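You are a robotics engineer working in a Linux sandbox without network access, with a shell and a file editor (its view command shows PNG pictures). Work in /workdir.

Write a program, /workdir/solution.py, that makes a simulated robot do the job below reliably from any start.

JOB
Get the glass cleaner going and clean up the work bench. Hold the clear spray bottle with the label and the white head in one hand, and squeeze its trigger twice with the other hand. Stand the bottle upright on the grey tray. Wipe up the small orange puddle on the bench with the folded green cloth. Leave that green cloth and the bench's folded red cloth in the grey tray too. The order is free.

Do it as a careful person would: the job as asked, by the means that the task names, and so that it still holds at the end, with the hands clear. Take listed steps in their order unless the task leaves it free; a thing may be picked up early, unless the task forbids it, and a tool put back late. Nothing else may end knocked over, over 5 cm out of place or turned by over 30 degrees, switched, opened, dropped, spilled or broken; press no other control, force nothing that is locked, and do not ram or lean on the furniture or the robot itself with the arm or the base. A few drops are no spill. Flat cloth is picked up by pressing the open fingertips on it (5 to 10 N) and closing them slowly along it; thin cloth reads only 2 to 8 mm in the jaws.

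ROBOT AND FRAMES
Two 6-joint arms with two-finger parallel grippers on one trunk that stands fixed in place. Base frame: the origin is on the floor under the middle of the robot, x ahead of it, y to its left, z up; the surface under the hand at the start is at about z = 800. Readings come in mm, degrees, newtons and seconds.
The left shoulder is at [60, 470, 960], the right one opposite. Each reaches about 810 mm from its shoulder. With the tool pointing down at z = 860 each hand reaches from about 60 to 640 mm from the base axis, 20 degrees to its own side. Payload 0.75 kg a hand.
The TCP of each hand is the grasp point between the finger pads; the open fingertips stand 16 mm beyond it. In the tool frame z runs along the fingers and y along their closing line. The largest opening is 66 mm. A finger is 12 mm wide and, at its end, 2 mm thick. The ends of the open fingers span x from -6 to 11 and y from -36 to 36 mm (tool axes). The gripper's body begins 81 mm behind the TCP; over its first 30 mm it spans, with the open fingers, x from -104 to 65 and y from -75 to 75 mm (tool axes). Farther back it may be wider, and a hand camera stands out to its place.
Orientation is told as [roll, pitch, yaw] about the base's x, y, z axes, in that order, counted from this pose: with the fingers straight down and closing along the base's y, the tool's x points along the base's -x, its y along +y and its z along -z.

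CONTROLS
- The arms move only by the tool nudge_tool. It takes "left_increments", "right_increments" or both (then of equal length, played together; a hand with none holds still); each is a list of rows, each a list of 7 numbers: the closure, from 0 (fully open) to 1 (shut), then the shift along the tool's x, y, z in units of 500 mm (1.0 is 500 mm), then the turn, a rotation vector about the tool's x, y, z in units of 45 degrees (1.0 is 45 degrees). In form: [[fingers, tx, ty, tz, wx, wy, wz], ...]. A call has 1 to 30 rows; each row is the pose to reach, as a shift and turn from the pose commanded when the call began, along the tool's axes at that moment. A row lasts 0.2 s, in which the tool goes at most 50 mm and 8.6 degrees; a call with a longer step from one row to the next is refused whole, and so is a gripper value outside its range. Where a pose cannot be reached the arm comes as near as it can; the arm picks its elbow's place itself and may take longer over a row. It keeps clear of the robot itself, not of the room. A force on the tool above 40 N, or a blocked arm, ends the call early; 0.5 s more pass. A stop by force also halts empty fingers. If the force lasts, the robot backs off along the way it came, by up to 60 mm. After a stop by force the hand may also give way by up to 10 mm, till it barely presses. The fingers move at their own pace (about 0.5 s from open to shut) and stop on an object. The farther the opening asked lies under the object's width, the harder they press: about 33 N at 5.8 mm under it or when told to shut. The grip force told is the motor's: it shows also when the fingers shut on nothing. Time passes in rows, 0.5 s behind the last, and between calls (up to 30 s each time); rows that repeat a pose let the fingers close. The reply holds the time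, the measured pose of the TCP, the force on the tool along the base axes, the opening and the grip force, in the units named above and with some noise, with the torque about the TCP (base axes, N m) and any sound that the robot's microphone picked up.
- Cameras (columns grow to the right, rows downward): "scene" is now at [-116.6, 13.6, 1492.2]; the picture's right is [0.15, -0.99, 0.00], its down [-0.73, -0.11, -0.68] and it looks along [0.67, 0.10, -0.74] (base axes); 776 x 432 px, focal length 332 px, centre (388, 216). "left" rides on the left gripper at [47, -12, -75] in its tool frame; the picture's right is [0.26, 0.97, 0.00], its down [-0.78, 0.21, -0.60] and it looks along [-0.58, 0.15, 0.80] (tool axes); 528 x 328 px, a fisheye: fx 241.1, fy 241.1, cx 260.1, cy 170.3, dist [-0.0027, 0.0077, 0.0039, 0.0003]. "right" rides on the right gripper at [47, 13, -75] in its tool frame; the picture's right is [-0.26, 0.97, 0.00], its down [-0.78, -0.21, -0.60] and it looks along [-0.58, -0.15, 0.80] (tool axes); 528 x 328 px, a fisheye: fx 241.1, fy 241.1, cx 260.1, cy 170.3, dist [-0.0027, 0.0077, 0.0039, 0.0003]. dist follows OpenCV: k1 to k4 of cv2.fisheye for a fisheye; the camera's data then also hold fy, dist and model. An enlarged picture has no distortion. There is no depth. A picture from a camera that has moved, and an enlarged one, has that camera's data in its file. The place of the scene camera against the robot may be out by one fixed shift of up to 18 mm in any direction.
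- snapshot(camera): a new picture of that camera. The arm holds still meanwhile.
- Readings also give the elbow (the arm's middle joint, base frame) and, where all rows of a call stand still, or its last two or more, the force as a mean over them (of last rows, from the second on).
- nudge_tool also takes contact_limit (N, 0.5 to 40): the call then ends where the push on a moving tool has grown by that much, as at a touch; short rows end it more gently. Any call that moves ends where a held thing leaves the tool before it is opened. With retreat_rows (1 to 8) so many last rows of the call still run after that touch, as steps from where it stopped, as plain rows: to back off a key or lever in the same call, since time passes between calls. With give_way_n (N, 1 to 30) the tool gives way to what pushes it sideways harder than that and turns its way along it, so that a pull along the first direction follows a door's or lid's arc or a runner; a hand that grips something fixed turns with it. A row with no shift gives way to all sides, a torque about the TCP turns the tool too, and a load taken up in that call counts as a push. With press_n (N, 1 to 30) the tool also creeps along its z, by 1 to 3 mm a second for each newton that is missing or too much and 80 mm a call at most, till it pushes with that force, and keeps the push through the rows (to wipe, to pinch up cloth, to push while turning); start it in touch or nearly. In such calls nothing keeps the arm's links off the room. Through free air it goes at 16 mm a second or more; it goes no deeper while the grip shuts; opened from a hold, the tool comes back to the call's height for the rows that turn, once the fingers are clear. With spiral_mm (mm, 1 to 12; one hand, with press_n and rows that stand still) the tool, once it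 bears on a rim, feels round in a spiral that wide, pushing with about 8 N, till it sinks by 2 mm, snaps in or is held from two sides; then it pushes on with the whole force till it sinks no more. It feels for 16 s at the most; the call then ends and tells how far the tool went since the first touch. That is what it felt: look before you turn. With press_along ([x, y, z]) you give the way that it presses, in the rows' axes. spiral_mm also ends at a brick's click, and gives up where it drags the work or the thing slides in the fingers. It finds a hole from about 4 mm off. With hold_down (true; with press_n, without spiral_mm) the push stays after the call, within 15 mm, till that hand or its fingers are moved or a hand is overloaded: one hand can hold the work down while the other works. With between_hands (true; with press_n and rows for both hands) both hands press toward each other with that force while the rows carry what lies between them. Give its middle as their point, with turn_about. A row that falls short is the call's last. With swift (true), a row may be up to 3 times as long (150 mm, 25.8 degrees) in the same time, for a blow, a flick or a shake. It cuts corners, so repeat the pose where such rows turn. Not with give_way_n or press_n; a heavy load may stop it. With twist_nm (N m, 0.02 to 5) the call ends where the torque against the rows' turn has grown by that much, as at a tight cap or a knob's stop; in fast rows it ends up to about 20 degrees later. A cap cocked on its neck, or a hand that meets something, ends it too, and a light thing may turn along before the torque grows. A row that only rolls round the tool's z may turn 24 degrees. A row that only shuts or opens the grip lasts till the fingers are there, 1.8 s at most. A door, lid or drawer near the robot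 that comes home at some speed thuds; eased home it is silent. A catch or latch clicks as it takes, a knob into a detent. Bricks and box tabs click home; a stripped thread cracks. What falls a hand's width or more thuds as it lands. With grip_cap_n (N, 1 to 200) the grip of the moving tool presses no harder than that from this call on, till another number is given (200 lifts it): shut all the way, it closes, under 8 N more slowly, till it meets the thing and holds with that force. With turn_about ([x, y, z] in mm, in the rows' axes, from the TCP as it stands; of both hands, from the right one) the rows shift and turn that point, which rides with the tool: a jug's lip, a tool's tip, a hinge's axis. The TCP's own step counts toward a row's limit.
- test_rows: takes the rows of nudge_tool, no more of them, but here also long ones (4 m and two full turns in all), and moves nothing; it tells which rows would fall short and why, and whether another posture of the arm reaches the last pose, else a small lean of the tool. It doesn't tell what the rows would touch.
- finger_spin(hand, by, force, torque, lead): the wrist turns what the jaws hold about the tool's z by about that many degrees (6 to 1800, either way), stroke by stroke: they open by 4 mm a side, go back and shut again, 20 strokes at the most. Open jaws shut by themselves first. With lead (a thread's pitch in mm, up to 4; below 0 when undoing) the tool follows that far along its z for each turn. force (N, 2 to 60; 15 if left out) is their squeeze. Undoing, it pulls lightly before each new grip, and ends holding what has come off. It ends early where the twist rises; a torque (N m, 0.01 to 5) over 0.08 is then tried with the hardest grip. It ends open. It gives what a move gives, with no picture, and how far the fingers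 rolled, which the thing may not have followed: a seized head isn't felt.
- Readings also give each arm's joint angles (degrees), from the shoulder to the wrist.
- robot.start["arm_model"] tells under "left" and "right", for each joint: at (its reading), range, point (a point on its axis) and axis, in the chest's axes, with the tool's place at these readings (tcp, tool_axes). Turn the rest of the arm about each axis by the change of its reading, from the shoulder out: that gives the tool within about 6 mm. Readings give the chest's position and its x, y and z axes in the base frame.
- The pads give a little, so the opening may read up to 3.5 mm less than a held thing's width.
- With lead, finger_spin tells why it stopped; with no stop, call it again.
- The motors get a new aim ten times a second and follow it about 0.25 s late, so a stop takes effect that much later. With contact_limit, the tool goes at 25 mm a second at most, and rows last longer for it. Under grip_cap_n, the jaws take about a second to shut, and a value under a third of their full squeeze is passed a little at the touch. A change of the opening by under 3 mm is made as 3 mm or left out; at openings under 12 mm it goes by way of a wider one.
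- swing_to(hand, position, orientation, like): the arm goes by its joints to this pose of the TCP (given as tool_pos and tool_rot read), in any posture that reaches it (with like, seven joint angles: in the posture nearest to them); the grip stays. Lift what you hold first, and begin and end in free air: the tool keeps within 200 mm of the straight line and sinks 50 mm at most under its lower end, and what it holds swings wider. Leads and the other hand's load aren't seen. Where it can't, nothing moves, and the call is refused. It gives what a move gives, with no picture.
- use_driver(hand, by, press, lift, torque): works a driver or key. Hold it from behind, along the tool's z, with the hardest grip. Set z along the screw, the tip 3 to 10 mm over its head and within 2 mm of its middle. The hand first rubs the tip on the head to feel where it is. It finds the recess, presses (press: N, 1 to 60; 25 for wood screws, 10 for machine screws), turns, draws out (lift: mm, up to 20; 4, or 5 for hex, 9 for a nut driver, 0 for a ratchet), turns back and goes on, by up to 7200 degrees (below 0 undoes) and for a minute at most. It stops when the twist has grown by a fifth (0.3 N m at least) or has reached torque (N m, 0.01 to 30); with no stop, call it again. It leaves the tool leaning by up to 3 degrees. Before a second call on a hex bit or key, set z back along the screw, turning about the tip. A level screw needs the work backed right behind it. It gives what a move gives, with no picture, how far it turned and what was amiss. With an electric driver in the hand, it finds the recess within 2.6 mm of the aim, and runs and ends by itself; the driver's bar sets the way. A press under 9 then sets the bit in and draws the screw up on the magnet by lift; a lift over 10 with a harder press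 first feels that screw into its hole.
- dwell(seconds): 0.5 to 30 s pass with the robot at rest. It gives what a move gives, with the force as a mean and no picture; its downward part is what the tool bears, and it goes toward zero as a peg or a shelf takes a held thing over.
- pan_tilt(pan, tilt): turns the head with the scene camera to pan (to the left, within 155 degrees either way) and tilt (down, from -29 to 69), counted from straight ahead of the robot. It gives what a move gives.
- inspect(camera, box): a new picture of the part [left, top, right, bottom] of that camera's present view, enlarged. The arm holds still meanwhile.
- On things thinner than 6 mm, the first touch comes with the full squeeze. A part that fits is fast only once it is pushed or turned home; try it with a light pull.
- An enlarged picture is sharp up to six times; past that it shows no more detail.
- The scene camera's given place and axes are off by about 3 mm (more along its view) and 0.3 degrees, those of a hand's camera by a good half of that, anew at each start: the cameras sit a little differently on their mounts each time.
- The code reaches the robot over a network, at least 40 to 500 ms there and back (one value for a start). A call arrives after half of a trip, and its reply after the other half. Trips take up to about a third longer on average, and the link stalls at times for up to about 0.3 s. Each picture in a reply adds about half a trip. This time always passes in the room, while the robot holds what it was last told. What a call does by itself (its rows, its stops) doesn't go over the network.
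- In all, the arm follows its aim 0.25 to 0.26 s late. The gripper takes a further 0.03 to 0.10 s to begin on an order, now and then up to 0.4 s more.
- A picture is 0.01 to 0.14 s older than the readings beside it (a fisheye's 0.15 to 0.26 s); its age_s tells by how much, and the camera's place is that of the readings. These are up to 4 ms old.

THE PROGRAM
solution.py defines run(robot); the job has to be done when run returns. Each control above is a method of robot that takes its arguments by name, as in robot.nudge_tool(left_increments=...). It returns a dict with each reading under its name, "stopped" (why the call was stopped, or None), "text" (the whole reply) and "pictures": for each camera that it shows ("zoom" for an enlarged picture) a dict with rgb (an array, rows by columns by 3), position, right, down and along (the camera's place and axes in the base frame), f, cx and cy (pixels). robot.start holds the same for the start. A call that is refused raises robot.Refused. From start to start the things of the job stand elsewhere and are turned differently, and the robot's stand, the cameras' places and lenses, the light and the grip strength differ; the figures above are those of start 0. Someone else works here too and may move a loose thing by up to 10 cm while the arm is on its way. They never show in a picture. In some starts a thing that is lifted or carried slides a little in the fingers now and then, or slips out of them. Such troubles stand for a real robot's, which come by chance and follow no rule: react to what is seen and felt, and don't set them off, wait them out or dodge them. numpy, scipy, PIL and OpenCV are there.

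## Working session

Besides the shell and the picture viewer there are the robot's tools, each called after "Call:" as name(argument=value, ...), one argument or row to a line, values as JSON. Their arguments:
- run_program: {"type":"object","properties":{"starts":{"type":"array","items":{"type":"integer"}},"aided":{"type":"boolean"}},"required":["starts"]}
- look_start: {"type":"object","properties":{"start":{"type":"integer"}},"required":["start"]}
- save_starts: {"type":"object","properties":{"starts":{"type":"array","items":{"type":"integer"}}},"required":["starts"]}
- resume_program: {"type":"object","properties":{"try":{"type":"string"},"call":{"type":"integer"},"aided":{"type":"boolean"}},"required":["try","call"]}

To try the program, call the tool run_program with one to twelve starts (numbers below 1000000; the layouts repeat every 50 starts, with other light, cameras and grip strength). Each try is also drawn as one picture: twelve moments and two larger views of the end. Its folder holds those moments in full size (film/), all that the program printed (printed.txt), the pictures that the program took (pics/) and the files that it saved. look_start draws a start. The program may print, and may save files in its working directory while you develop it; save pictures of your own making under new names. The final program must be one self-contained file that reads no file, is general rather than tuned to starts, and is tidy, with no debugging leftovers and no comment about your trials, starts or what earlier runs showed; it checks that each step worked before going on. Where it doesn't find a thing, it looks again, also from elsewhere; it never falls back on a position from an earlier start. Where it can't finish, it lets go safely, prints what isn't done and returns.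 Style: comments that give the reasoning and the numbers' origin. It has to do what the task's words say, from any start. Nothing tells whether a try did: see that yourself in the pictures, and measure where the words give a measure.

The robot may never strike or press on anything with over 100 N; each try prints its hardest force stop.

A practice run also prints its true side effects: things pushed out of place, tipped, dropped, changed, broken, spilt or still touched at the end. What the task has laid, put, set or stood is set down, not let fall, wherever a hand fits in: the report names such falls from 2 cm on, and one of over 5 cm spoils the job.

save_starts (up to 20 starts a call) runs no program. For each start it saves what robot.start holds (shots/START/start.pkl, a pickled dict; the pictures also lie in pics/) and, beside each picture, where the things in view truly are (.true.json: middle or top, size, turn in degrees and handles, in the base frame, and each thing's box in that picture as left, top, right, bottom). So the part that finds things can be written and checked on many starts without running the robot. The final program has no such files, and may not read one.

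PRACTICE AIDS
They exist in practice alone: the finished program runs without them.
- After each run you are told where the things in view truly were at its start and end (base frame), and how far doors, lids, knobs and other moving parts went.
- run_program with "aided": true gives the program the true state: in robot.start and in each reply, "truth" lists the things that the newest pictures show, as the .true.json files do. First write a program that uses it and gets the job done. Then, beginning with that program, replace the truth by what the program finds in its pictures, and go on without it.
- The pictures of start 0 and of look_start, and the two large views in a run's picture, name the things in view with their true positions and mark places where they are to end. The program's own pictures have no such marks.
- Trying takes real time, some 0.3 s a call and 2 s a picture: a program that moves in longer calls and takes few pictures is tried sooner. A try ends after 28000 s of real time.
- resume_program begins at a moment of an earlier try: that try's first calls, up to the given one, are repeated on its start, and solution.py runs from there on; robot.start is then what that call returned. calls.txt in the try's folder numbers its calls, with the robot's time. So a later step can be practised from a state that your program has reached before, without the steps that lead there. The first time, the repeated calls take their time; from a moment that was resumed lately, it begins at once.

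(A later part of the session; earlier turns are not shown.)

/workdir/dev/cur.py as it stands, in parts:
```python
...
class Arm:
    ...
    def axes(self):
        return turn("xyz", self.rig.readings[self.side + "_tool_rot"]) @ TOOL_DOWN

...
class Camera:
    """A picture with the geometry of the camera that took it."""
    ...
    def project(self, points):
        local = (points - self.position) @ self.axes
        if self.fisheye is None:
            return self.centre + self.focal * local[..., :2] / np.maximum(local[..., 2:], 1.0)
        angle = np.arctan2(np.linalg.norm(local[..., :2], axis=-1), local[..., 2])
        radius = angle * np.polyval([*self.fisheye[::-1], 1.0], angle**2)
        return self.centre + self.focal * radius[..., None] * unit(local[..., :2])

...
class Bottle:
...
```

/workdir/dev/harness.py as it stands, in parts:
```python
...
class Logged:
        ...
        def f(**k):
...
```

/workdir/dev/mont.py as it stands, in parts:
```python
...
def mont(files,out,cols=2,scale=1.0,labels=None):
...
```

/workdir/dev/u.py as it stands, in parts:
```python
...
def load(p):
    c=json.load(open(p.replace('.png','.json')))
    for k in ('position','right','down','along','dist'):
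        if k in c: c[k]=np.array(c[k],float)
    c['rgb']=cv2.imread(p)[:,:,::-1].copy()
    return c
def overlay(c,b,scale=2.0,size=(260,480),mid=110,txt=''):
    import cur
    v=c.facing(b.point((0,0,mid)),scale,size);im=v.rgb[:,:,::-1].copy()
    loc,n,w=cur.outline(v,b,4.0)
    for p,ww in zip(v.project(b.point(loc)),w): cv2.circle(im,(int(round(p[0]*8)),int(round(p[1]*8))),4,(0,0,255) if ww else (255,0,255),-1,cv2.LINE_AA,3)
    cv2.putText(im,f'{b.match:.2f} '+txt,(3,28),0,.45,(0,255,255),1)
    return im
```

```bash
cd /workdir && cat runs/007_start3/dev.txt | cut -c1-230; cat dev/e3.py dev/u.py dev/mont.py
```

```text
  #1 nudge_t  t2.1 r2 L7 [251.3, 523.8, 1080.0] [0, 0, 0] F[12, 2, 5] w66.1  
  #2 nudge_t  t3.3 r1 R14 [353.3, -32.3, 1067.0] [1, -1, 0] F[-2, -2, 1] w66.1  {'right hand out of reach, approached as far as the arm can': 'row 2 (row 2: the arm is stretched; short by 23.0 mm and 1.0 degrees)'}
  #3 pan_til  t4.7 r1  
  #4 snapsho scene t r1  
  #5 inspect scene t r1  
  fit wide [476.4  95.7 800.1] 88 1.9 0.71
Tray(middle=array([326., 248.,   0.]), azimuth=2) {'name': 'tray', 'centre': [334.0, 257.0, 808.0], 'size': [255.0, 205.0, 16.0], 'yaw': 2.0, 'tilt': 0, 'foot_top_z': [800.0, 816.0]}
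  #6 inspect scene t r2  
  fit close [472.1  94.3 800.1] 87 0.7 0.71
  #7 swing_t  t12.8 r4 R0 [476.9, -41.0, 1065.2] [-2, -70, 94] F[2, 3, 4] w66.1  
  #8 nudge_t  t15.0 r2 R6 [473.2, -6.3, 903.5] [-1, -70, 94] F[-13, -9, 4] w66.1  
  #9 snapsho right t r1  
  fit right110 [498.  102.3 799.2] 92 4.3 0.67
    off [ -4.1 -24.3 116.8]
  #10 nudge_t  t18.3 r2 R6 [490.9, 42.3, 883.6] [-11, -69, 103] F[-17, -15, 4] w66.1  
  #11 nudge_t  t19.4 r1 R2 [492.2, 43.8, 883.8] [-10, -70, 102] F[-18, -14, 5] w66.1  
  #12 nudge_t  t20.7 r1 R2 [493.3, 45.0, 894.0] [-14, -70, 106] F[16, 10, -7] w66.1  
  #13 snapsho right t r1  
  fit right65 [497.5  99.1 798. ] 93 4.2 0.7
    off [ 7.4  1.  64.9]
  #14 nudge_t  t22.8 r1 R4 [489.3, 66.6, 871.5] [-10, -68, 102] F[-18, -17, 5] w66.1  
  #15 nudge_t  t24.0 r1 R2 [490.7, 68.2, 873.0] [-10, -68, 102] F[-13, -12, 5] w66.1  
  #16 nudge_t  t25.2 r1 R2 [492.7, 68.7, 876.4] [-12, -68, 103] F[-2, -1, -8] w66.1  
  #17 snapsho right t r1  
  fit right38 [496.3 100.9 798.1] 93 4.1 0.74
    off [-3.3  0.7 37.6]
  #18 nudge_t  t27.8 r2 R5 [488.3, 104.1, 858.5] [-10, -68, 102] F[-19, -17, 6] w66.1  
  #19 nudge_t  t29.0 r1 R2 [489.0, 104.2, 860.9] [-9, -68, 101] F[-22, -18, 6] w66.1  
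  #20 nudge_t  t30.2 r1 R2 [491.1, 104.9, 871.2] [-13, -69, 105] F[19, 17, -9] w66.1  
  #21 snapsho right t r1  
  fit right0 [495.6 101.3 798.8] 93 4.0 0.7
    off [4.1 0.7 2.1]
   TRUE  ([480.0, 100.0, 882.0], -90.0, 0) -0.0
  #22 nudge_t  t33.1 r3 R3 [491.3, 104.9, 872.2] [-13, -69, 105] F[2, 2, 0] w40.3  
   TRUE grip ([480.0, 100.0, 883.0], -90.0, 0) -0.0
  #23 snapsho right t r1  
  fit held [497.7 108.3 792.5] 100 4.2 0.44
  #24 nudge_t  t36.2 r4 R8 [488.9, 104.4, 885.1] [-12, -68, 79] F[13, 16, -13] w40.3  
  #25 nudge_t  t38.1 r3 R3 [490.3, 105.3, 897.3] [-12, -69, 79] F[4, 3, -8] w39.9  
   TRUE lifted ([477.0, 103.0, 885.0], -116.0, 8) -0.0
  #26 swing_t  t41.8 r6 L0 [352.4, 171.1, 1068.4] [-1, -78, -21] F[1, 5, 2] w66.1  
  #27 nudge_t  t43.3 r2 L4 [395.4, 153.1, 1007.5] [-1, -78, -21] F[-8, 9, 3] w66.1  
  #28 snapsho left t r1  
  fit left100 [489.6 119.8 803.6] 70 9.8 0.78
    off [ 21.8 -11.3 102.7]
  #29 nudge_t  t46.5 r4 L6 [423.9, 125.4, 974.5] [36, -73, -54] F[-5, 9, 5] w66.1  
  #30 nudge_t  t47.6 r2 L2 [423.6, 123.0, 979.3] [37, -74, -55] F[1, 1, -9] w66.1  
  #31 snapsho left t r1  
  fit left60 [483.1 122.1 806.8] 67 9.9 0.78
    off [-3.   0.4 60.8]
  #32 nudge_t  t49.9 r3 L4 [451.7, 115.7, 974.6] [34, -70, -55] F[-8, 9, 0] w66.1  
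  #33 snapsho left t r1  
  fit left32 [487.2 121.1 808.6] 64 10.0 0.74
    off [-5.   0.6 31.9]
  #34 nudge_t  t52.1 r3 L4 [481.9, 105.7, 968.7] [32, -71, -53] F[-10, 10, 3] w66.1  
  #35 snapsho left t r1  
  fit left0 [487.2 121.9 809.3] 64 10.3 0.71
    off [-2.4 -1.1 -1.4]
   TRUE  ([478.0, 104.0, 891.0], -116.0, 9) -0.0
  #36 nudge_t  t54.5 r3 L5 [477.7, 99.6, 967.4] [30, -71, -52] F[-8, 10, 6] w33.4  {'heard': 'click'}
  #37 nudge_t  t55.4 r2 L1 [477.8, 99.4, 967.5] [30, -71, -52] F[-8, 10, 4] w33.4  
  #38 snapsho left t r1  
   TRUE squeezed ([477.0, 105.0, 892.0], -115.0, 9) 22.0
[489.7 106.9 904.6] 39.9
  #39 nudge_t  t57.4 r3 L4 [481.5, 106.8, 968.6] [30, -71, -52] F[9, -13, -7] w66.1  
  #40 nudge_t  t58.3 r1 L1 [481.4, 106.9, 968.6] [30, -71, -52] F[8, -13, -8] w66.1  
   TRUE open ([477.0, 104.0, 892.0], -116.0, 10) -0.0
  #41 snapsho left t r1  
  fit after [487.9 124.3 811.5] 64 11.9 0.7
    off [-4.4 -3.6 -1.9]
  #42 nudge_t  t60.8 r4 L5 [477.9, 99.0, 967.6] [31, -71, -52] F[-5, 10, 5] w33.4  {'heard': 'click'}
  #43 nudge_t  t61.8 r2 L1 [477.8, 98.9, 967.6] [31, -71, -52] F[-6, 8, 5] w33.4  
  #44 snapsho left t r1  
   TRUE squeezed ([477.0, 104.0, 893.0], -116.0, 9) 22.0
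[490.1 106.7 905.7] 39.9
  #45 nudge_t  t63.9 r3 L4 [481.2, 107.3, 969.2] [31, -71, -52] F[9, -12, -8] w65.7  
  #46 nudge_t  t64.9 r1 L1 [481.2, 107.6, 969.2] [31, -71, -52] F[8, -12, -9] w65.7  
   TRUE open ([477.0, 104.0, 894.0], -116.0, 10) -0.0
  #47 snapsho left t r1  
  fit after [487.1 123.4 812.4] 64 11.1 0.7
    off [-4.9 -3.1 -2.1]
  #48 nudge_t  t67.9 r4 L8 [382.0, 146.6, 1079.6] [30, -70, -51] F[2, -1, -9] w65.7  
  #49 swing_t  t71.5 r6 L0 [251.3, 519.2, 1072.5] [0, 1, 0] F[2, 0, -8] w65.7  
  #50 nudge_t  t76.1 r7 R19 [254.5, 199.1, 916.5] [-13, -69, 103] F[-4, -20, 4] w39.5  
   TRUE over ([243.0, 194.0, 905.0], -92.0, 9) -0.0
spot [258. 200.   0.]
  #51 snapsho right t r1  
  fit held2 [261.  200.3 831.5] 93 4.2 0.57
  #52 inspect scene t r1  
  fit overtray [222.8 158.8 842.1] 79 1.5 0.38
  #53 nudge_t  t79.6 r4 R8 [256.6, 206.2, 896.8] [-16, -73, 106] F[-5, -10, 19] w39.9  
   TRUE down ([245.0, 201.0, 887.0], -93.0, 4) -0.0
  #54 nudge_t  t81.4 r2 R4 [255.6, 201.0, 864.0] [-14, -70, 104] F[-1, -2, 4] w65.7  
   TRUE open ([246.0, 206.0, 886.0], -92.0, 0) -0.0
  #55 nudge_t  t84.4 r2 R11 [252.6, 114.8, 892.9] [-14, -70, 104] F[7, 17, -8] w65.7  
  #56 snapsho scene t r1  
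   TRUE end ([246.0, 206.0, 886.0], -92.0, 0) -0.0
def run(robot):
    L=Logged(robot);rig=Rig(L);l,r=rig.left,rig.right
    var=int(round(l.position[0]*10))%2
    T=L.true('tray');tc=np.array(T['centre'])
    l.move([280,470,1080],pointing(0,90));r.move([300,-400,1080],pointing(0,90))
    rig.call('pan_tilt',pan=5,tilt=50);ov=rig.picture('scene')
    y0=L.true('labelled spray bottle')['centre'][1]
    # side view of the head
    R=pointing(-10,36);l.swing(np.array([310,y0,975.])-R@[47,-12,-75],R,1);c=rig.picture('left')
    for z,h in ((975,65),(900,160)):
        u,v=c.project(np.array([480,y0+5,z]));rig.call('inspect',camera='left',box=[int(u-h),int(max(0,v-h)),int(u+h),int(min(328,v+h))])
    l.swing(np.array([280,470,1080.]),pointing(0,90),1)
    def zoom(p,h=150): rig.close_up(ov,[p+np.array(d)*h for d in ([1,1,0],[-1,-1,0],[1,-1,0],[-1,1,0])])
    def cloth(p):
        t=L.true('cleaning cloth',p);L.say('   cloth',{k:t[k] for k in ('centre','corners','top_z','lies_open')});return np.array(t['centre'])
    def dipfor(a,p,az):
        for dip in range(90,20,-5):
            if all(reaches(a.side,at_height(p,z),pointing(az,dip),1) for z in (815,945)): return dip
    def pinch(a,c,az):
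        while not dipfor(a,c,az) or dipfor(a,c,az)<55: az+=10*np.sign(bearing(c-SHOULDERS[a.side])-az)
        dip=dipfor(a,c,az);L.say('pinch',a.side,c,az,dip);R=pointing(az,dip);p=c-16*R[:,2]
        a.follow([(at_height(p+(a.position-p)*.3,960),R),(at_height(p,900),R),(at_height(p,843),R)]);L.say('  wanted',at_height(p,843));rig.picture(a.side)
        a.press(7,rows=6);a.press(7,rows=4,grip=SHUT);zoom(c,110);cloth(c);return R
    c=cloth([504,y0-150]);pud=np.array([343,y0-99,800.])
    R=pinch(r,c,0)
    p=r.position;d=pud-p;d[2]=0
    r.press(5,[d+[0,-40,0],d+[0,30,0],d+[0,-150,0]],speed=200);zoom(pud,90);cloth(pud)
    for i in range(2 if var else 0):
        r.press(8,[np.array(x,float) for x in ([20,190,0],[0,100,0],[-20,190,0],[0,0,0])],speed=200);zoom(pud,90);cloth(pud)
    rel=np.array([320,-70. if y0<0 else y0-100,0]);d=rel-r.position;d[2]=0
    r.press(5,[d],speed=200)
    r.set_grip(OPEN,1);r.follow([(at_height(r.position,920),R),(np.array([300,-400,1080.]),pointing(0,90))]);zoom(pud);cloth(pud)
    for k,(c,az) in enumerate((([320,rel[1]],-90 if var else -10),([569,y0+119],-35))):
        c=cloth(c);R=pinch(l,c,az)
        tg=tc+([45,30,0] if k==0 else [-40,30,0]);R2=pointing(-90,90)
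        l.follow([(at_height(l.position,935),R),(at_height(tg,935),R2)],200);zoom(tc);cloth(tg)
        if var:
            s=np.array([-1 if k==0 else 1,0,0.])*22
            l.follow([(at_height(tg-s,875),R2),(at_height(tg+s,845),R2)],120)
        else: l.move(at_height(tg,845),R2,120)
        zoom(tc);cloth(tg)
        l.set_grip(OPEN,1);l.follow([(at_height(l.position,960),R2),(np.array([280,470,1080.]),pointing(-45,90))]);zoom(tc);cloth(tg);rig.picture('scene')
    zoom(pud,90)
    print('var',var,'real',_time.time()-L.t0,l.leads[:,1],r.leads[:,1])
import json,cv2,numpy as np
def load(p):
    c=json.load(open(p.replace('.png','.json')))
    for k in ('position','right','down','along','dist'):
        if k in c: c[k]=np.array(c[k],float)
    c['rgb']=cv2.imread(p)[:,:,::-1].copy()
    return c
def overlay(c,b,scale=2.0,size=(260,480),mid=110,txt=''):
    import cur
    v=c.facing(b.point((0,0,mid)),scale,size);im=v.rgb[:,:,::-1].copy()
    loc,n,w=cur.outline(v,b,4.0)
    for p,ww in zip(v.project(b.point(loc)),w): cv2.circle(im,(int(round(p[0]*8)),int(round(p[1]*8))),4,(0,0,255) if ww else (255,0,255),-1,cv2.LINE_AA,3)
    cv2.putText(im,f'{b.match:.2f} '+txt,(3,28),0,.45,(0,255,255),1)
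    return im
import sys,cv2,numpy as np
def mont(files,out,cols=2,scale=1.0,labels=None):
    ims=[cv2.imread(f) if isinstance(f,str) else f for f in files]
    ims=[cv2.resize(i,None,fx=scale,fy=scale,interpolation=cv2.INTER_AREA if scale<1 else cv2.INTER_CUBIC) for i in ims]
    h=max(i.shape[0] for i in ims);w=max(i.shape[1] for i in ims)
    rows=(len(ims)+cols-1)//cols
    M=np.zeros((rows*h,cols*w,3),np.uint8)
    for k,i in enumerate(ims):
        r,c=divmod(k,cols)
        M[r*h:r*h+i.shape[0],c*w:c*w+i.shape[1]]=i
        t=labels[k] if labels else (files[k][-34:] if isinstance(files[k],str) else str(k))
        cv2.putText(M,t,(c*w+3,r*h+12),0,0.42,(0,255,255),1)
    cv2.imwrite(out,M)
if __name__=='__main__':
    mont(sys.argv[4:],sys.argv[1],int(sys.argv[2]),float(sys.argv[3]))
```

```bash
cd /workdir && for s in 5 19 1; do echo == $s; grep -v snapsho runs/007_start$s/dev.txt | cut -c1-170; done
```

```text
== 5
  #1 nudge_t  t3.1 r3 L12 [247.8, 521.5, 1079.0] [-1, -1, 0] F[11, 2, 5] w65.9  
  #2 nudge_t  t6.2 r3 R12 [249.3, -470.9, 1078.9] [1, 0, 0] F[11, 1, 6] w65.9  
  #3 pan_til  t7.7 r1  
  #5 inspect scene t r1  
  fit wide [476.4 -54.2 800.1] 86 2.4 0.68
Tray(middle=array([366., 140.,   0.]), azimuth=89) {'name': 'tray', 'centre': [375.0, 148.0, 808.0], 'size': [255.0, 205.0, 16.0], 'yaw': -91.0, 'tilt': 0, 'foot_top_z': 
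  #6 inspect scene t r2  
  fit close [472.4 -54.4 800.2] 87 1.5 0.69
  #7 swing_t  t15.4 r4 R0 [472.6, -189.8, 1063.9] [-2, -69, 94] F[-11, 0, 0] w65.9  
  #8 nudge_t  t17.4 r2 R6 [469.8, -153.9, 905.3] [-3, -70, 95] F[2, -2, 5] w65.9  
  fit right110 [478.6 -53.6 789.2] 93 1.7 0.65
    off [  8.7 -10.3 116.3]
  #10 nudge_t  t20.6 r2 R6 [478.8, -107.1, 880.1] [0, -68, 91] F[-10, -6, 6] w65.9  
  fit right65 [480.3 -49.9 790.6] 93 1.1 0.73
    off [-2.9 -2.5 65.9]
  #12 nudge_t  t22.8 r1 R4 [478.6, -80.1, 871.5] [-2, -69, 93] F[-14, -8, 6] w65.9  
  fit right38 [480.1 -50.7 790.5] 93 1.4 0.74
    off [-0.2 -1.5 37.2]
  #14 nudge_t  t25.2 r2 R5 [477.0, -44.8, 857.5] [-1, -69, 92] F[-12, -8, 5] w65.9  
  fit right0 [480.5 -49.9 791.8] 90 1.4 0.68
    off [-2.1 -2.6 -0.6]
   TRUE  ([480.0, -50.0, 882.0], -90.0, 0) -0.0
  #16 nudge_t  t27.4 r2 R3 [477.5, -44.1, 857.1] [0, -69, 91] F[-14, -7, 5] w41.1  
   TRUE grip ([476.0, -52.0, 882.0], -87.0, 1) -0.0
  fit held [477.6 -45.8 784.2] 86 4.5 0.48
  #18 nudge_t  t30.5 r4 R8 [475.8, -44.4, 878.5] [1, -68, 66] F[15, 9, -12] w41.1  
   TRUE lifted ([473.0, -51.0, 903.0], -112.0, 0) -0.0
  #19 swing_t  t34.2 r5 L0 [350.1, 27.3, 1062.4] [-4, -75, -21] F[-3, 13, -1] w65.9  
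  #20 nudge_t  t35.9 r3 L4 [394.3, 5.1, 999.4] [-6, -76, -19] F[-6, 12, 1] w65.9  
  fit left100 [462.2 -38.  818.7] 72 3.3 0.79
    off [-3.9 -2.8 89.8]
  #22 nudge_t  t38.7 r4 L4 [417.3, -16.8, 996.4] [6, -72, -24] F[-5, 16, 2] w65.9  
  #23 nudge_t  t39.8 r2 L2 [417.7, -17.4, 998.0] [6, -72, -24] F[-5, 14, 1] w65.9  
  fit left60 [465.4 -42.4 818.8] 74 1.8 0.77
    off [-1.9 -2.7 59.2]
  #25 nudge_t  t42.0 r3 L4 [443.5, -27.2, 989.2] [5, -74, -20] F[-6, 15, 2] w65.9  
  fit left32 [468.  -41.8 819.9] 72 2.2 0.77
    off [-2.5 -2.5 32.2]
  #27 nudge_t  t44.3 r3 L4 [474.5, -36.2, 980.3] [5, -73, -20] F[-9, 16, 1] w65.9  
  #28 nudge_t  t45.6 r2 L2 [472.7, -39.6, 983.5] [4, -74, -19] F[-2, 7, 2] w65.9  
  fit left0 [466.6 -41.7 819.9] 70 2.1 0.76
    off [ 1.2  1.6 -0.7]
   TRUE  ([472.0, -52.0, 906.0], -112.0, 0) -0.0
  #30 nudge_t  t48.0 r3 L5 [470.8, -43.5, 983.7] [6, -74, -21] F[-6, 18, 3] w35.5  {'heard': 'click'}
  #31 nudge_t  t49.0 r2 L1 [470.7, -43.7, 983.6] [6, -74, -21] F[-7, 16, 2] w35.5  
   TRUE squeezed ([471.0, -53.0, 906.0], -114.0, 1) 22.0
[473.9 -44.6 881.2] 40.7
  #33 nudge_t  t51.0 r3 L3 [472.3, -38.5, 983.7] [6, -74, -21] F[9, -20, -5] w65.9  
  #34 nudge_t  t52.0 r2 L1 [472.3, -38.3, 983.9] [6, -74, -21] F[8, -18, -5] w65.9  
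   TRUE open ([470.0, -54.0, 906.0], -114.0, 3) -0.0
  fit after [466.9 -39.4 820.9] 68 5.5 0.7
    off [ 0.2 -7.3 -0.5]
  #36 nudge_t  t54.3 r3 L5 [470.8, -44.1, 984.2] [8, -74, -23] F[-7, 18, 4] w35.5  {'heard': 'click'}
  #37 nudge_t  t55.3 r2 L1 [470.8, -44.3, 984.1] [8, -74, -23] F[-6, 17, 4] w35.5  
   TRUE squeezed ([470.0, -53.0, 906.0], -114.0, 0) 22.0
[473.4 -44.5 881.9] 40.3
  #39 nudge_t  t57.3 r3 L3 [473.0, -38.2, 983.2] [7, -74, -22] F[7, -18, -5] w65.9  
  #40 nudge_t  t58.2 r1 L1 [473.3, -37.7, 982.9] [8, -74, -22] F[8, -20, -5] w65.9  
   TRUE open ([469.0, -54.0, 906.0], -114.0, 3) -0.0
  fit after [465.3 -39.3 821.2] 68 5.4 0.71
    off [-0.7 -8.2 -2.5]
  #42 nudge_t  t61.3 r4 L8 [369.9, -9.5, 1078.2] [8, -73, -22] F[1, 0, -8] w65.9  
  #43 swing_t  t65.2 r5 L0 [253.3, 519.6, 1076.2] [0, 1, 0] F[9, 2, 4] w65.9  
  #44 nudge_t  t69.0 r5 R15 [319.6, 68.0, 896.3] [-1, -68, 80] F[-8, -14, 2] w40.3  
   TRUE over ([318.0, 59.0, 921.0], -101.0, 3) -0.0
spot [320.  70.   0.]
  fit held2 [316.8  61.6 819.4] 84 8.6 0.47
  #46 inspect scene t r1  
  fit overtray [315.8  52.6 842.3] 77 3.3 0.64
  #47 nudge_t  t72.6 r4 R8 [321.3, 73.3, 860.3] [-2, -71, 81] F[-6, -12, 17] w40.3  
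   TRUE down ([321.0, 65.0, 886.0], -101.0, 0) -0.0
  #48 nudge_t  t74.6 r3 R4 [318.2, 70.4, 843.0] [-1, -69, 81] F[-2, -4, 5] w65.9  
   TRUE open ([321.0, 66.0, 886.0], -101.0, 0) -0.0
  #49 nudge_t  t77.3 r2 R10 [301.3, -13.9, 876.0] [-2, -69, 82] F[7, 13, -10] w65.9  
   TRUE end ([321.0, 66.0, 886.0], -101.0, 0) -0.0
== 19
  #1 nudge_t  t2.2 r2 L8 [249.5, 521.8, 1077.1] [0, 0, 0] F[12, 2, 8] w65.9  
  #2 nudge_t  t4.7 r2 R9 [251.9, -472.3, 1081.4] [-1, 0, 0] F[11, -2, 6] w65.9  
  #3 pan_til  t6.0 r1  
  #5 inspect scene t r1  
  fit wide [472.1  49.1 800.1] 87 1.8 0.64
Tray(middle=array([356., 304.,   0.]), azimuth=91) {'name': 'tray', 'centre': [368.0, 312.0, 808.0], 'size': [255.0, 205.0, 16.0], 'yaw': 91.0, 'tilt': 0, 'foot_top_z': [
  #6 inspect scene t r2  
  fit close [468.   48.1 800.1] 88 0.7 0.7
  #7 swing_t  t13.1 r3 R0 [471.4, -88.5, 1062.3] [1, -70, 91] F[-17, -6, -2] w65.9  
  #8 nudge_t  t15.0 r2 R6 [469.7, -53.9, 905.7] [-3, -70, 95] F[-12, -9, 4] w65.9  
  fit right110 [479.3  44.3 788.4] 92 2.6 0.67
    off [ 11.2 -14.7 115. ]
  #10 nudge_t  t17.8 r2 R6 [479.3, -9.2, 874.1] [5, -67, 88] F[-16, -11, 4] w65.9  
  #11 nudge_t  t18.9 r1 R2 [483.1, -10.3, 878.4] [4, -68, 88] F[-1, 0, -8] w65.9  
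  fit right65 [481.3  48.2 789.7] 93 1.8 0.72
    off [-5.1 -2.  67.5]
  #13 nudge_t  t20.8 r1 R4 [481.3, 17.8, 867.2] [5, -68, 88] F[-14, -12, 6] w65.9  
  #14 nudge_t  t21.9 r1 R2 [481.7, 18.0, 867.3] [3, -68, 90] F[-14, -12, 6] w65.9  
  #15 nudge_t  t23.0 r1 R2 [481.1, 18.2, 866.9] [3, -68, 90] F[-17, -11, 5] w65.9  
  fit right38 [481.7  50.4 790.3] 92 1.0 0.75
    off [-6.  -3.3 37.5]
  #17 nudge_t  t25.1 r1 R5 [480.3, 53.9, 851.8] [4, -68, 90] F[-17, -15, 6] w65.9  
  #18 nudge_t  t26.3 r1 R2 [479.7, 57.2, 855.5] [3, -68, 90] F[11, 6, -9] w65.9  
  #19 nudge_t  t27.4 r1 R2 [481.0, 55.6, 856.4] [3, -68, 90] F[13, 11, -10] w65.9  
  fit right0 [481.2  48.1 791.3] 92 1.8 0.7
    off [-2.  -0.8 -2.6]
   TRUE  ([480.0, 50.0, 882.0], -90.0, 0) -0.0
  #21 nudge_t  t31.0 r4 R3 [481.5, 55.4, 858.6] [2, -68, 91] F[5, 6, -2] w41.3  
   TRUE grip ([480.0, 49.0, 883.0], -92.0, 0) -0.0
  fit held [481.1  54.  797.2] 90 1.5 0.66
  #23 nudge_t  t33.8 r4 R8 [479.6, 54.5, 878.4] [2, -68, 66] F[16, 14, -12] w41.3  
  #24 nudge_t  t34.9 r2 R2 [479.9, 55.2, 883.4] [4, -68, 64] F[5, 4, -10] w41.3  
   TRUE lifted ([478.0, 50.0, 907.0], -118.0, 1) -0.0
  #25 swing_t  t38.4 r6 L0 [355.0, 118.6, 1069.9] [-7, -73, -16] F[2, 0, 6] w65.9  
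  #26 nudge_t  t39.9 r2 L4 [397.5, 99.5, 1005.2] [-6, -73, -17] F[-8, 12, 2] w65.9  
  fit left100 [479.   70.6 830.7] 71 2.5 0.82
    off [-15.3  18.4  92.7]
  #28 nudge_t  t42.6 r4 L5 [435.6, 99.9, 1008.2] [-1, -72, -17] F[-9, 13, 1] w65.9  
  #29 nudge_t  t43.6 r2 L2 [436.2, 98.4, 1009.9] [-1, -72, -17] F[-7, 9, 1] w65.9  
  fit left60 [479.6  70.  830.6] 70 1.6 0.79
    off [-0.7 -2.5 58.4]
  #31 nudge_t  t45.6 r3 L4 [459.5, 90.4, 1000.6] [0, -73, -20] F[-11, 12, 2] w65.9  
  fit left32 [480.7  68.5 833.1] 68 1.2 0.77
    off [-4.5 -3.1 32.4]
  #33 nudge_t  t47.5 r3 L4 [487.6, 76.7, 993.6] [3, -73, -23] F[-11, 13, 0] w65.9  
  fit left0 [480.   67.5 833.6] 67 1.1 0.76
    off [-2.5 -1.4 -0.3]
   TRUE  ([478.0, 51.0, 915.0], -118.0, 1) -0.0
  #35 nudge_t  t49.7 r4 L5 [484.1, 70.8, 992.5] [2, -73, -21] F[-12, 13, 2] w33.3  {'heard': 'click'}
  #36 nudge_t  t50.5 r2 L1 [484.2, 70.6, 992.7] [2, -73, -22] F[-9, 13, 3] w33.3  
   TRUE squeezed ([478.0, 51.0, 916.0], -118.0, 1) 22.0
[480.   57.2 891.9] 41.3
  #38 nudge_t  t52.4 r3 L4 [487.5, 77.3, 994.0] [2, -73, -22] F[9, -14, -6] w65.9  
  #39 nudge_t  t53.3 r1 L1 [487.4, 77.4, 994.0] [2, -73, -22] F[9, -13, -8] w65.9  
   TRUE open ([477.0, 51.0, 916.0], -118.0, 4) -0.0
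  fit after [477.9  72.4 835.1] 67 3.5 0.74
    off [-3.3 -6.3 -2.8]
  #41 nudge_t  t55.4 r4 L5 [484.1, 70.7, 993.5] [0, -73, -19] F[-9, 13, 3] w33.3  {'heard': 'click'}
  #42 nudge_t  t56.3 r2 L1 [484.2, 70.5, 993.7] [0, -73, -20] F[-10, 12, 4] w33.3  
   TRUE squeezed ([478.0, 52.0, 918.0], -118.0, 1) 22.0
[479.9  57.7 894.1] 41.3
  #44 nudge_t  t58.0 r2 L4 [487.4, 77.2, 992.2] [0, -73, -20] F[10, -15, -6] w65.9  
  #45 nudge_t  t58.9 r1 L1 [487.4, 77.3, 992.2] [0, -73, -20] F[9, -15, -5] w65.9  
   TRUE open ([477.0, 51.0, 918.0], -118.0, 3) -0.0
  fit after [478.6  70.8 837.2] 66 2.8 0.74
    off [-7.1 -5.5 -3.2]
  #47 nudge_t  t61.4 r3 L7 [388.5, 114.4, 1077.0] [0, -72, -19] F[0, 0, -9] w65.9  
  #48 swing_t  t65.0 r5 L0 [253.3, 519.6, 1075.7] [0, 1, -1] F[10, 1, 3] w65.9  
  #49 nudge_t  t69.5 r7 R19 [310.2, 230.3, 909.8] [2, -69, 83] F[-8, -18, 6] w41.3  
   TRUE over ([307.0, 223.0, 933.0], -101.0, 2) -0.0
spot [312. 232.   0.]
  fit held2 [311.7 235.2 835.7] 96 2.4 0.48
  #51 inspect scene t r1  
  fit overtray [308.  225.2 842.2] 79 2.6 0.75
  #52 nudge_t  t72.7 r4 R8 [310.6, 230.2, 861.8] [2, -69, 84] F[-6, -15, 12] w41.0  
   TRUE down ([308.0, 225.0, 886.0], -101.0, 1) -0.0
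  #53 nudge_t  t75.0 r3 R4 [310.4, 230.6, 862.4] [1, -69, 84] F[0, -1, 0] w65.9  
   TRUE open ([308.0, 226.0, 886.0], -101.0, 0) -0.0
  #54 nudge_t  t77.7 r2 R10 [304.0, 144.4, 896.8] [2, -70, 83] F[9, 16, -9] w65.9  
   TRUE end ([308.0, 226.0, 886.0], -101.0, 0) -0.0
== 1
  #1 nudge_t  t3.2 r3 L13 [247.5, 523.4, 1078.5] [-1, 0, 0] F[10, 1, 5] w66.0  
  #2 nudge_t  t6.4 r2 R12 [248.0, -470.8, 1080.4] [0, -1, 0] F[10, 2, 6] w66.0  
  #3 pan_til  t7.6 r1  
  #5 inspect scene t r1  
  fit wide [464.9 -49.9 800.1] 87 1.8 0.63
Tray(middle=array([328., 144.,   0.]), azimuth=86) {'name': 'tray', 'centre': [347.0, 148.0, 808.0], 'size': [255.0, 205.0, 16.0], 'yaw': -94.0, 'tilt': 0, 'foot_top_z': 
  #6 inspect scene t r2  
  fit close [460.8 -50.  800.1] 87 0.7 0.7
  #7 swing_t  t15.1 r4 R0 [462.6, -186.5, 1064.2] [0, -69, 92] F[-16, -3, -2] w66.0  
  #8 nudge_t  t17.0 r2 R6 [460.4, -148.4, 904.4] [-1, -70, 93] F[3, 0, 5] w66.0  
  fit right110 [535.9 -64.4 799.7] 84 2.3 0.39
    off [  5.4 -76.3  91.9]
```

```bash
cd /workdir && ls runs/ runs/007_start1 runs/007_start1/pics runs/007_start3/pics | head -120; cat dev/t1.py
```

```text
runs/:
002_start0
003_start0
004_start0
004_start1
004_start2
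005_start0
005_start1
005_start2
005_start4
005_start7
006_start0
006_start1
006_start2
006_start4
007_start1
007_start19
007_start3
007_start5

runs/007_start1:
calls.txt
dev.txt
film
film.png
fits.pkl
log.pkl
pics
printed.txt
solution.py

runs/007_start1/pics:
000_left.json
000_left.png
000_right.json
000_right.png
000_scene.json
000_scene.png
005_scene.json
005_scene.png
006_zoom.json
006_zoom.png
007_zoom.json
007_zoom.png
011_right.json
011_right.png

runs/007_start3/pics:
000_left.json
000_left.png
000_right.json
000_right.png
000_scene.json
000_scene.png
004_scene.json
004_scene.png
005_zoom.json
005_zoom.png
006_zoom.json
006_zoom.png
010_right.json
010_right.png
015_right.json
015_right.png
020_right.json
020_right.png
025_right.json
025_right.png
027_right.json
027_right.png
034_left.json
034_left.png
038_left.json
038_left.png
040_left.json
040_left.png
042_left.json
042_left.png
046_left.json
046_left.png
049_left.json
049_left.png
053_left.json
053_left.png
056_left.json
056_left.png
062_right.json
062_right.png
063_zoom.json
063_zoom.png
068_scene.json
068_scene.png
import sys,time,glob; sys.path.insert(0,'dev')
from cur import *
from u import *
from mont import mont
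np.set_printoptions(suppress=True,precision=1)
ims=[];lab=[]
def rep(f,c,b,t): print(f,b.foot,round(b.nozzle),round(b.tilt,1),round(b.match,2),round(time.time()-t,1));ims.append(overlay(c,b));lab.append(f[9:].replace('pics/',''))
for s,y in ((0,0),(1,-50),(2,100)):
    f=sorted(glob.glob(f'runs/004_start{s}/pics/*zoom.png'))[0];c=Camera(load(f));t=time.time()
    rep(f,c,bottle_on_level(c,[Bottle.standing([490,y+10,800],a) for a in range(5,360,15)],40),t)
    for f in sorted(glob.glob(f'runs/004_start{s}/pics/*right.png'))[2:3]:
        c=Camera(load(f));t=time.time();rep(f,c,bottle_from_hand(c,Bottle.standing([480,y,800],90)),t)
for s,p,a in ((0,[392,-2,841],53),(2,[397,23,844],47)):
    for f in sorted(glob.glob(f'runs/004_start{s}/pics/*left.png'))[2:5]:
        c=Camera(load(f));t=time.time();rep(f,c,bottle_from_hand(c,Bottle.standing(p,a)),t)
mont(ims,'tmp/a.png',6,1,lab)
```

View /workdir/start0/pics/000_scene.png

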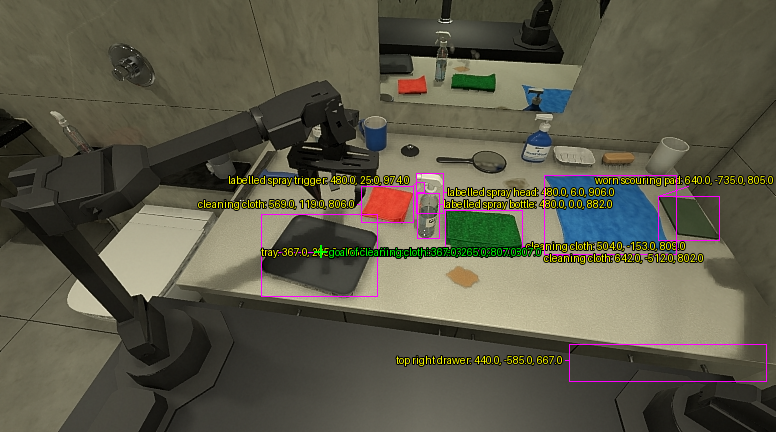

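```bash
cd /workdir && cat > dev/t2.py <<'E'
import sys,time,glob,pickle; sys.path.insert(0,'dev')
from cur import *
from u import *
from mont import mont
np.set_printoptions(suppress=True,precision=1)
def cam(d):
    c=Camera.__new__(Camera);c.__dict__.update(d);return c
F=pickle.load(open('runs/007_start1/fits.pkl','rb'))
t,c,g,b=F[-1];c=cam(c);g=Bottle(**g);b=Bottle(**b)
a=c.rgb[:,:,::-1].copy()
F=pickle.load(open('runs/007_start3/fits.pkl','rb'))
ims=[a,overlay(c,g,1.2,(528,328)),overlay(c,b,1.2,(528,328))]+[cam(f[1]).rgb[:,:,::-1].copy() for f in F if f[0] in('right110','held','left0')]
mont(ims,'tmp/a.png',3)
E
python3 dev/t2.py
```

```text
(no output)
```

View /workdir/tmp/a.png

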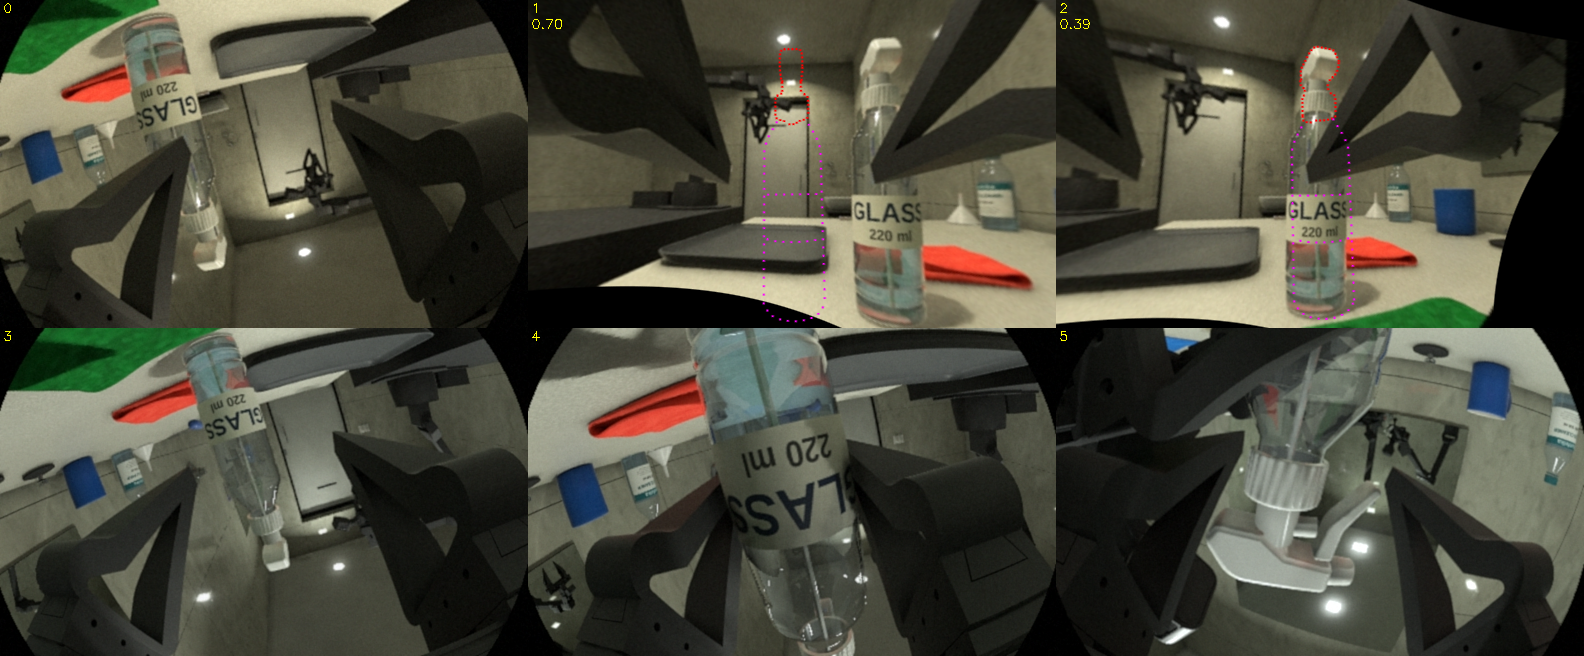

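```bash
cd /workdir && python3 - <<'E'
import pickle
for run in ('007_start1','004_start1'):
    try: L=pickle.load(open(f'runs/{run}/log.pkl','rb'))
    except Exception as e: print(e);continue
    for n,name,k,d in L:
        for t in d.get('truth',[]):
            if t['name']=='labelled spray bottle': print(run,n,name,d.get('time_s'),t['centre'],t['yaw'])
E
cat runs/007_start1/printed.txt | tail -5; cat runs/007_start1/calls.txt
```

```text
007_start1 1 nudge_tool 3.2 [480.0, -50.0, 882.0] -90.0
007_start1 2 nudge_tool 6.4 [480.0, -50.0, 882.0] -90.0
007_start1 3 pan_tilt 7.6 [480.0, -50.0, 882.0] -90.0
007_start1 4 snapshot None [480.0, -50.0, 882.0] -90.0
007_start1 5 inspect None [480.0, -50.0, 882.0] -90.0
007_start1 6 inspect None [480.0, -50.0, 882.0] -90.0
007_start1 7 swing_to 15.1 [480.0, -50.0, 882.0] -90.0
007_start1 8 nudge_tool 17.0 [480.0, -50.0, 882.0] -90.0
007_start1 9 snapshot None [480.0, -50.0, 882.0] -90.0
004_start1 1 nudge_tool 2.5 [480.0, -50.0, 882.0] -90.0
004_start1 2 nudge_tool 4.0 [480.0, -50.0, 882.0] -90.0
004_start1 3 pan_tilt 5.2 [480.0, -50.0, 882.0] -90.0
004_start1 4 snapshot None [480.0, -50.0, 882.0] -90.0
004_start1 5 inspect None [480.0, -50.0, 882.0] -90.0
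004_start1 6 swing_to 9.9 [480.0, -50.0, 882.0] -90.0
004_start1 7 snapshot None [480.0, -50.0, 882.0] -90.0
004_start1 8 nudge_tool 11.6 [480.0, -50.0, 882.0] -90.0
004_start1 9 nudge_tool 12.5 [480.0, -50.0, 882.0] -90.0
004_start1 10 snapshot None [480.0, -50.0, 882.0] -90.0
004_start1 11 inspect None [480.0, -50.0, 882.0] -90.0
004_start1 12 nudge_tool 15.5 [481.0, 90.0, 830.0] -161.0
004_start1 13 snapshot None [466.0, 92.0, 827.0] 180.0
004_start1 14 inspect None [466.0, 92.0, 827.0] 180.0
004_start1 15 nudge_tool 17.8 [466.0, 92.0, 827.0] 180.0
004_start1 16 snapshot None [466.0, 92.0, 827.0] 180.0
004_start1 17 nudge_tool 19.5 [466.0, 92.0, 827.0] 180.0
004_start1 18 inspect None [466.0, 92.0, 827.0] 180.0
004_start1 19 nudge_tool 21.8 [466.0, 92.0, 827.0] 180.0
004_start1 20 nudge_tool 22.7 [466.0, 92.0, 827.0] 180.0
004_start1 21 inspect None [466.0, 92.0, 827.0] 180.0
004_start1 22 snapshot None [466.0, 92.0, 827.0] 180.0
004_start1 23 swing_to 27.5 [463.0, 94.0, 823.0] 177.0
004_start1 24 snapshot None [463.0, 94.0, 823.0] 177.0
004_start1 25 nudge_tool 28.9 [463.0, 94.0, 823.0] 177.0
004_start1 26 nudge_tool 30.2 [501.0, 88.0, 823.0] 170.0
004_start1 27 nudge_tool 31.6 [504.0, 88.0, 823.0] 171.0
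004_start1 28 snapshot None [504.0, 88.0, 823.0] 171.0
004_start1 29 inspect None [504.0, 88.0, 823.0] 171.0
004_start1 30 nudge_tool 33.6 [527.0, 86.0, 823.0] 171.0
004_start1 31 nudge_tool 35.0 [531.0, 85.0, 823.0] 168.0
004_start1 32 nudge_tool 36.4 [535.0, 84.0, 823.0] 169.0
004_start1 33 snapshot None [535.0, 84.0, 823.0] 169.0
004_start1 34 nudge_tool 38.5 [559.0, 79.0, 823.0] 172.0
004_start1 35 snapshot None [559.0, 79.0, 823.0] 172.0
004_start1 36 inspect None [559.0, 79.0, 823.0] 172.0
004_start1 37 snapshot None [559.0, 79.0, 823.0] 172.0
004_start1 38 nudge_tool 41.6 [559.0, 79.0, 823.0] 172.0
004_start1 39 snapshot None [559.0, 79.0, 823.0] 172.0
004_start1 40 inspect None [559.0, 79.0, 823.0] 172.0
004_start1 41 nudge_tool 43.9 [559.0, 79.0, 823.0] 172.0
004_start1 42 nudge_tool 46.0 [559.0, 79.0, 823.0] 172.0
004_start1 43 snapshot None [559.0, 79.0, 823.0] 172.0
004_start1 44 inspect None [559.0, 79.0, 823.0] 172.0
004_start1 45 nudge_tool 48.4 [559.0, 79.0, 823.0] 172.0
004_start1 46 nudge_tool 49.9 [559.0, 79.0, 823.0] 172.0
004_start1 47 snapshot None [559.0, 79.0, 823.0] 172.0
    b=close_in(r,b,(4,0,68),pointing(5,20),(110,65,38,0),False);tb()
  File "solution.py", line 835, in close_in
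    if d>0: raise Failed('lost')
            ^^^^^^^^^^^^^^^^^^^^
<run_path>.Failed: lost
1 3.2 s nudge_tool
2 6.4 s nudge_tool
3 7.6 s pan_tilt
4 7.8 s snapshot
5 8.2 s inspect
6 10.6 s inspect
7 15.1 s swing_to
8 17.0 s nudge_tool
9 17.2 s snapshot
```

```bash
cd /workdir && cat >> dev/u.py <<'E'
def cam(d):
    import cur
    c=cur.Camera.__new__(cur.Camera);c.__dict__.update(d);return c
def tool_of(c,side):
    s=1 if side=='left' else -1
    M=np.array([[0.26*s,0.97,0],[-0.78,0.21*s,-0.60],[-0.58,0.15*s,0.80]]).T
    u,_,v=np.linalg.svd(M);M=u@v
    A=c.axes@M.T
    return c.position-A@np.array([47,-12.5*s,-75]),A
E
cat > dev/t2.py <<'E'
import sys,time,glob,pickle; sys.path.insert(0,'dev')
from cur import *
from u import *
from mont import mont
F=pickle.load(open('runs/007_start19/fits.pkl','rb'))
FINGER=np.array([(x,y,z) for z,half,thick in ((16,7,3),(-22,14,24),(-62,20,34)) for x in(-half,half) for y in (0,thick)],float)
ims=[]
for t,c,g,b in F:
    if t not in('right110','held','left100','left0'): continue
    c=cam(c);side='left' if 'left' in t else 'right';p,A=tool_of(c,side);w=41 if t=='held' else 66
    im=(255*(c.rgb[:,:,::-1]/255.)**.6).astype(np.uint8).copy()
    for s in(-1,1):
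        P=p+((FINGER+[0,w/2,0])*[1,s,1])@A.T
        for q,k in zip(c.project(P),range(12)): cv2.circle(im,tuple(int(v) for v in q),3,[(0,0,255),(0,255,0),(255,0,0),(0,255,255)][k%4],-1)
    ims.append(im)
mont(ims,'tmp/a.png',2,1.3)
E
python3 dev/t2.py
```

```text
(no output)
```

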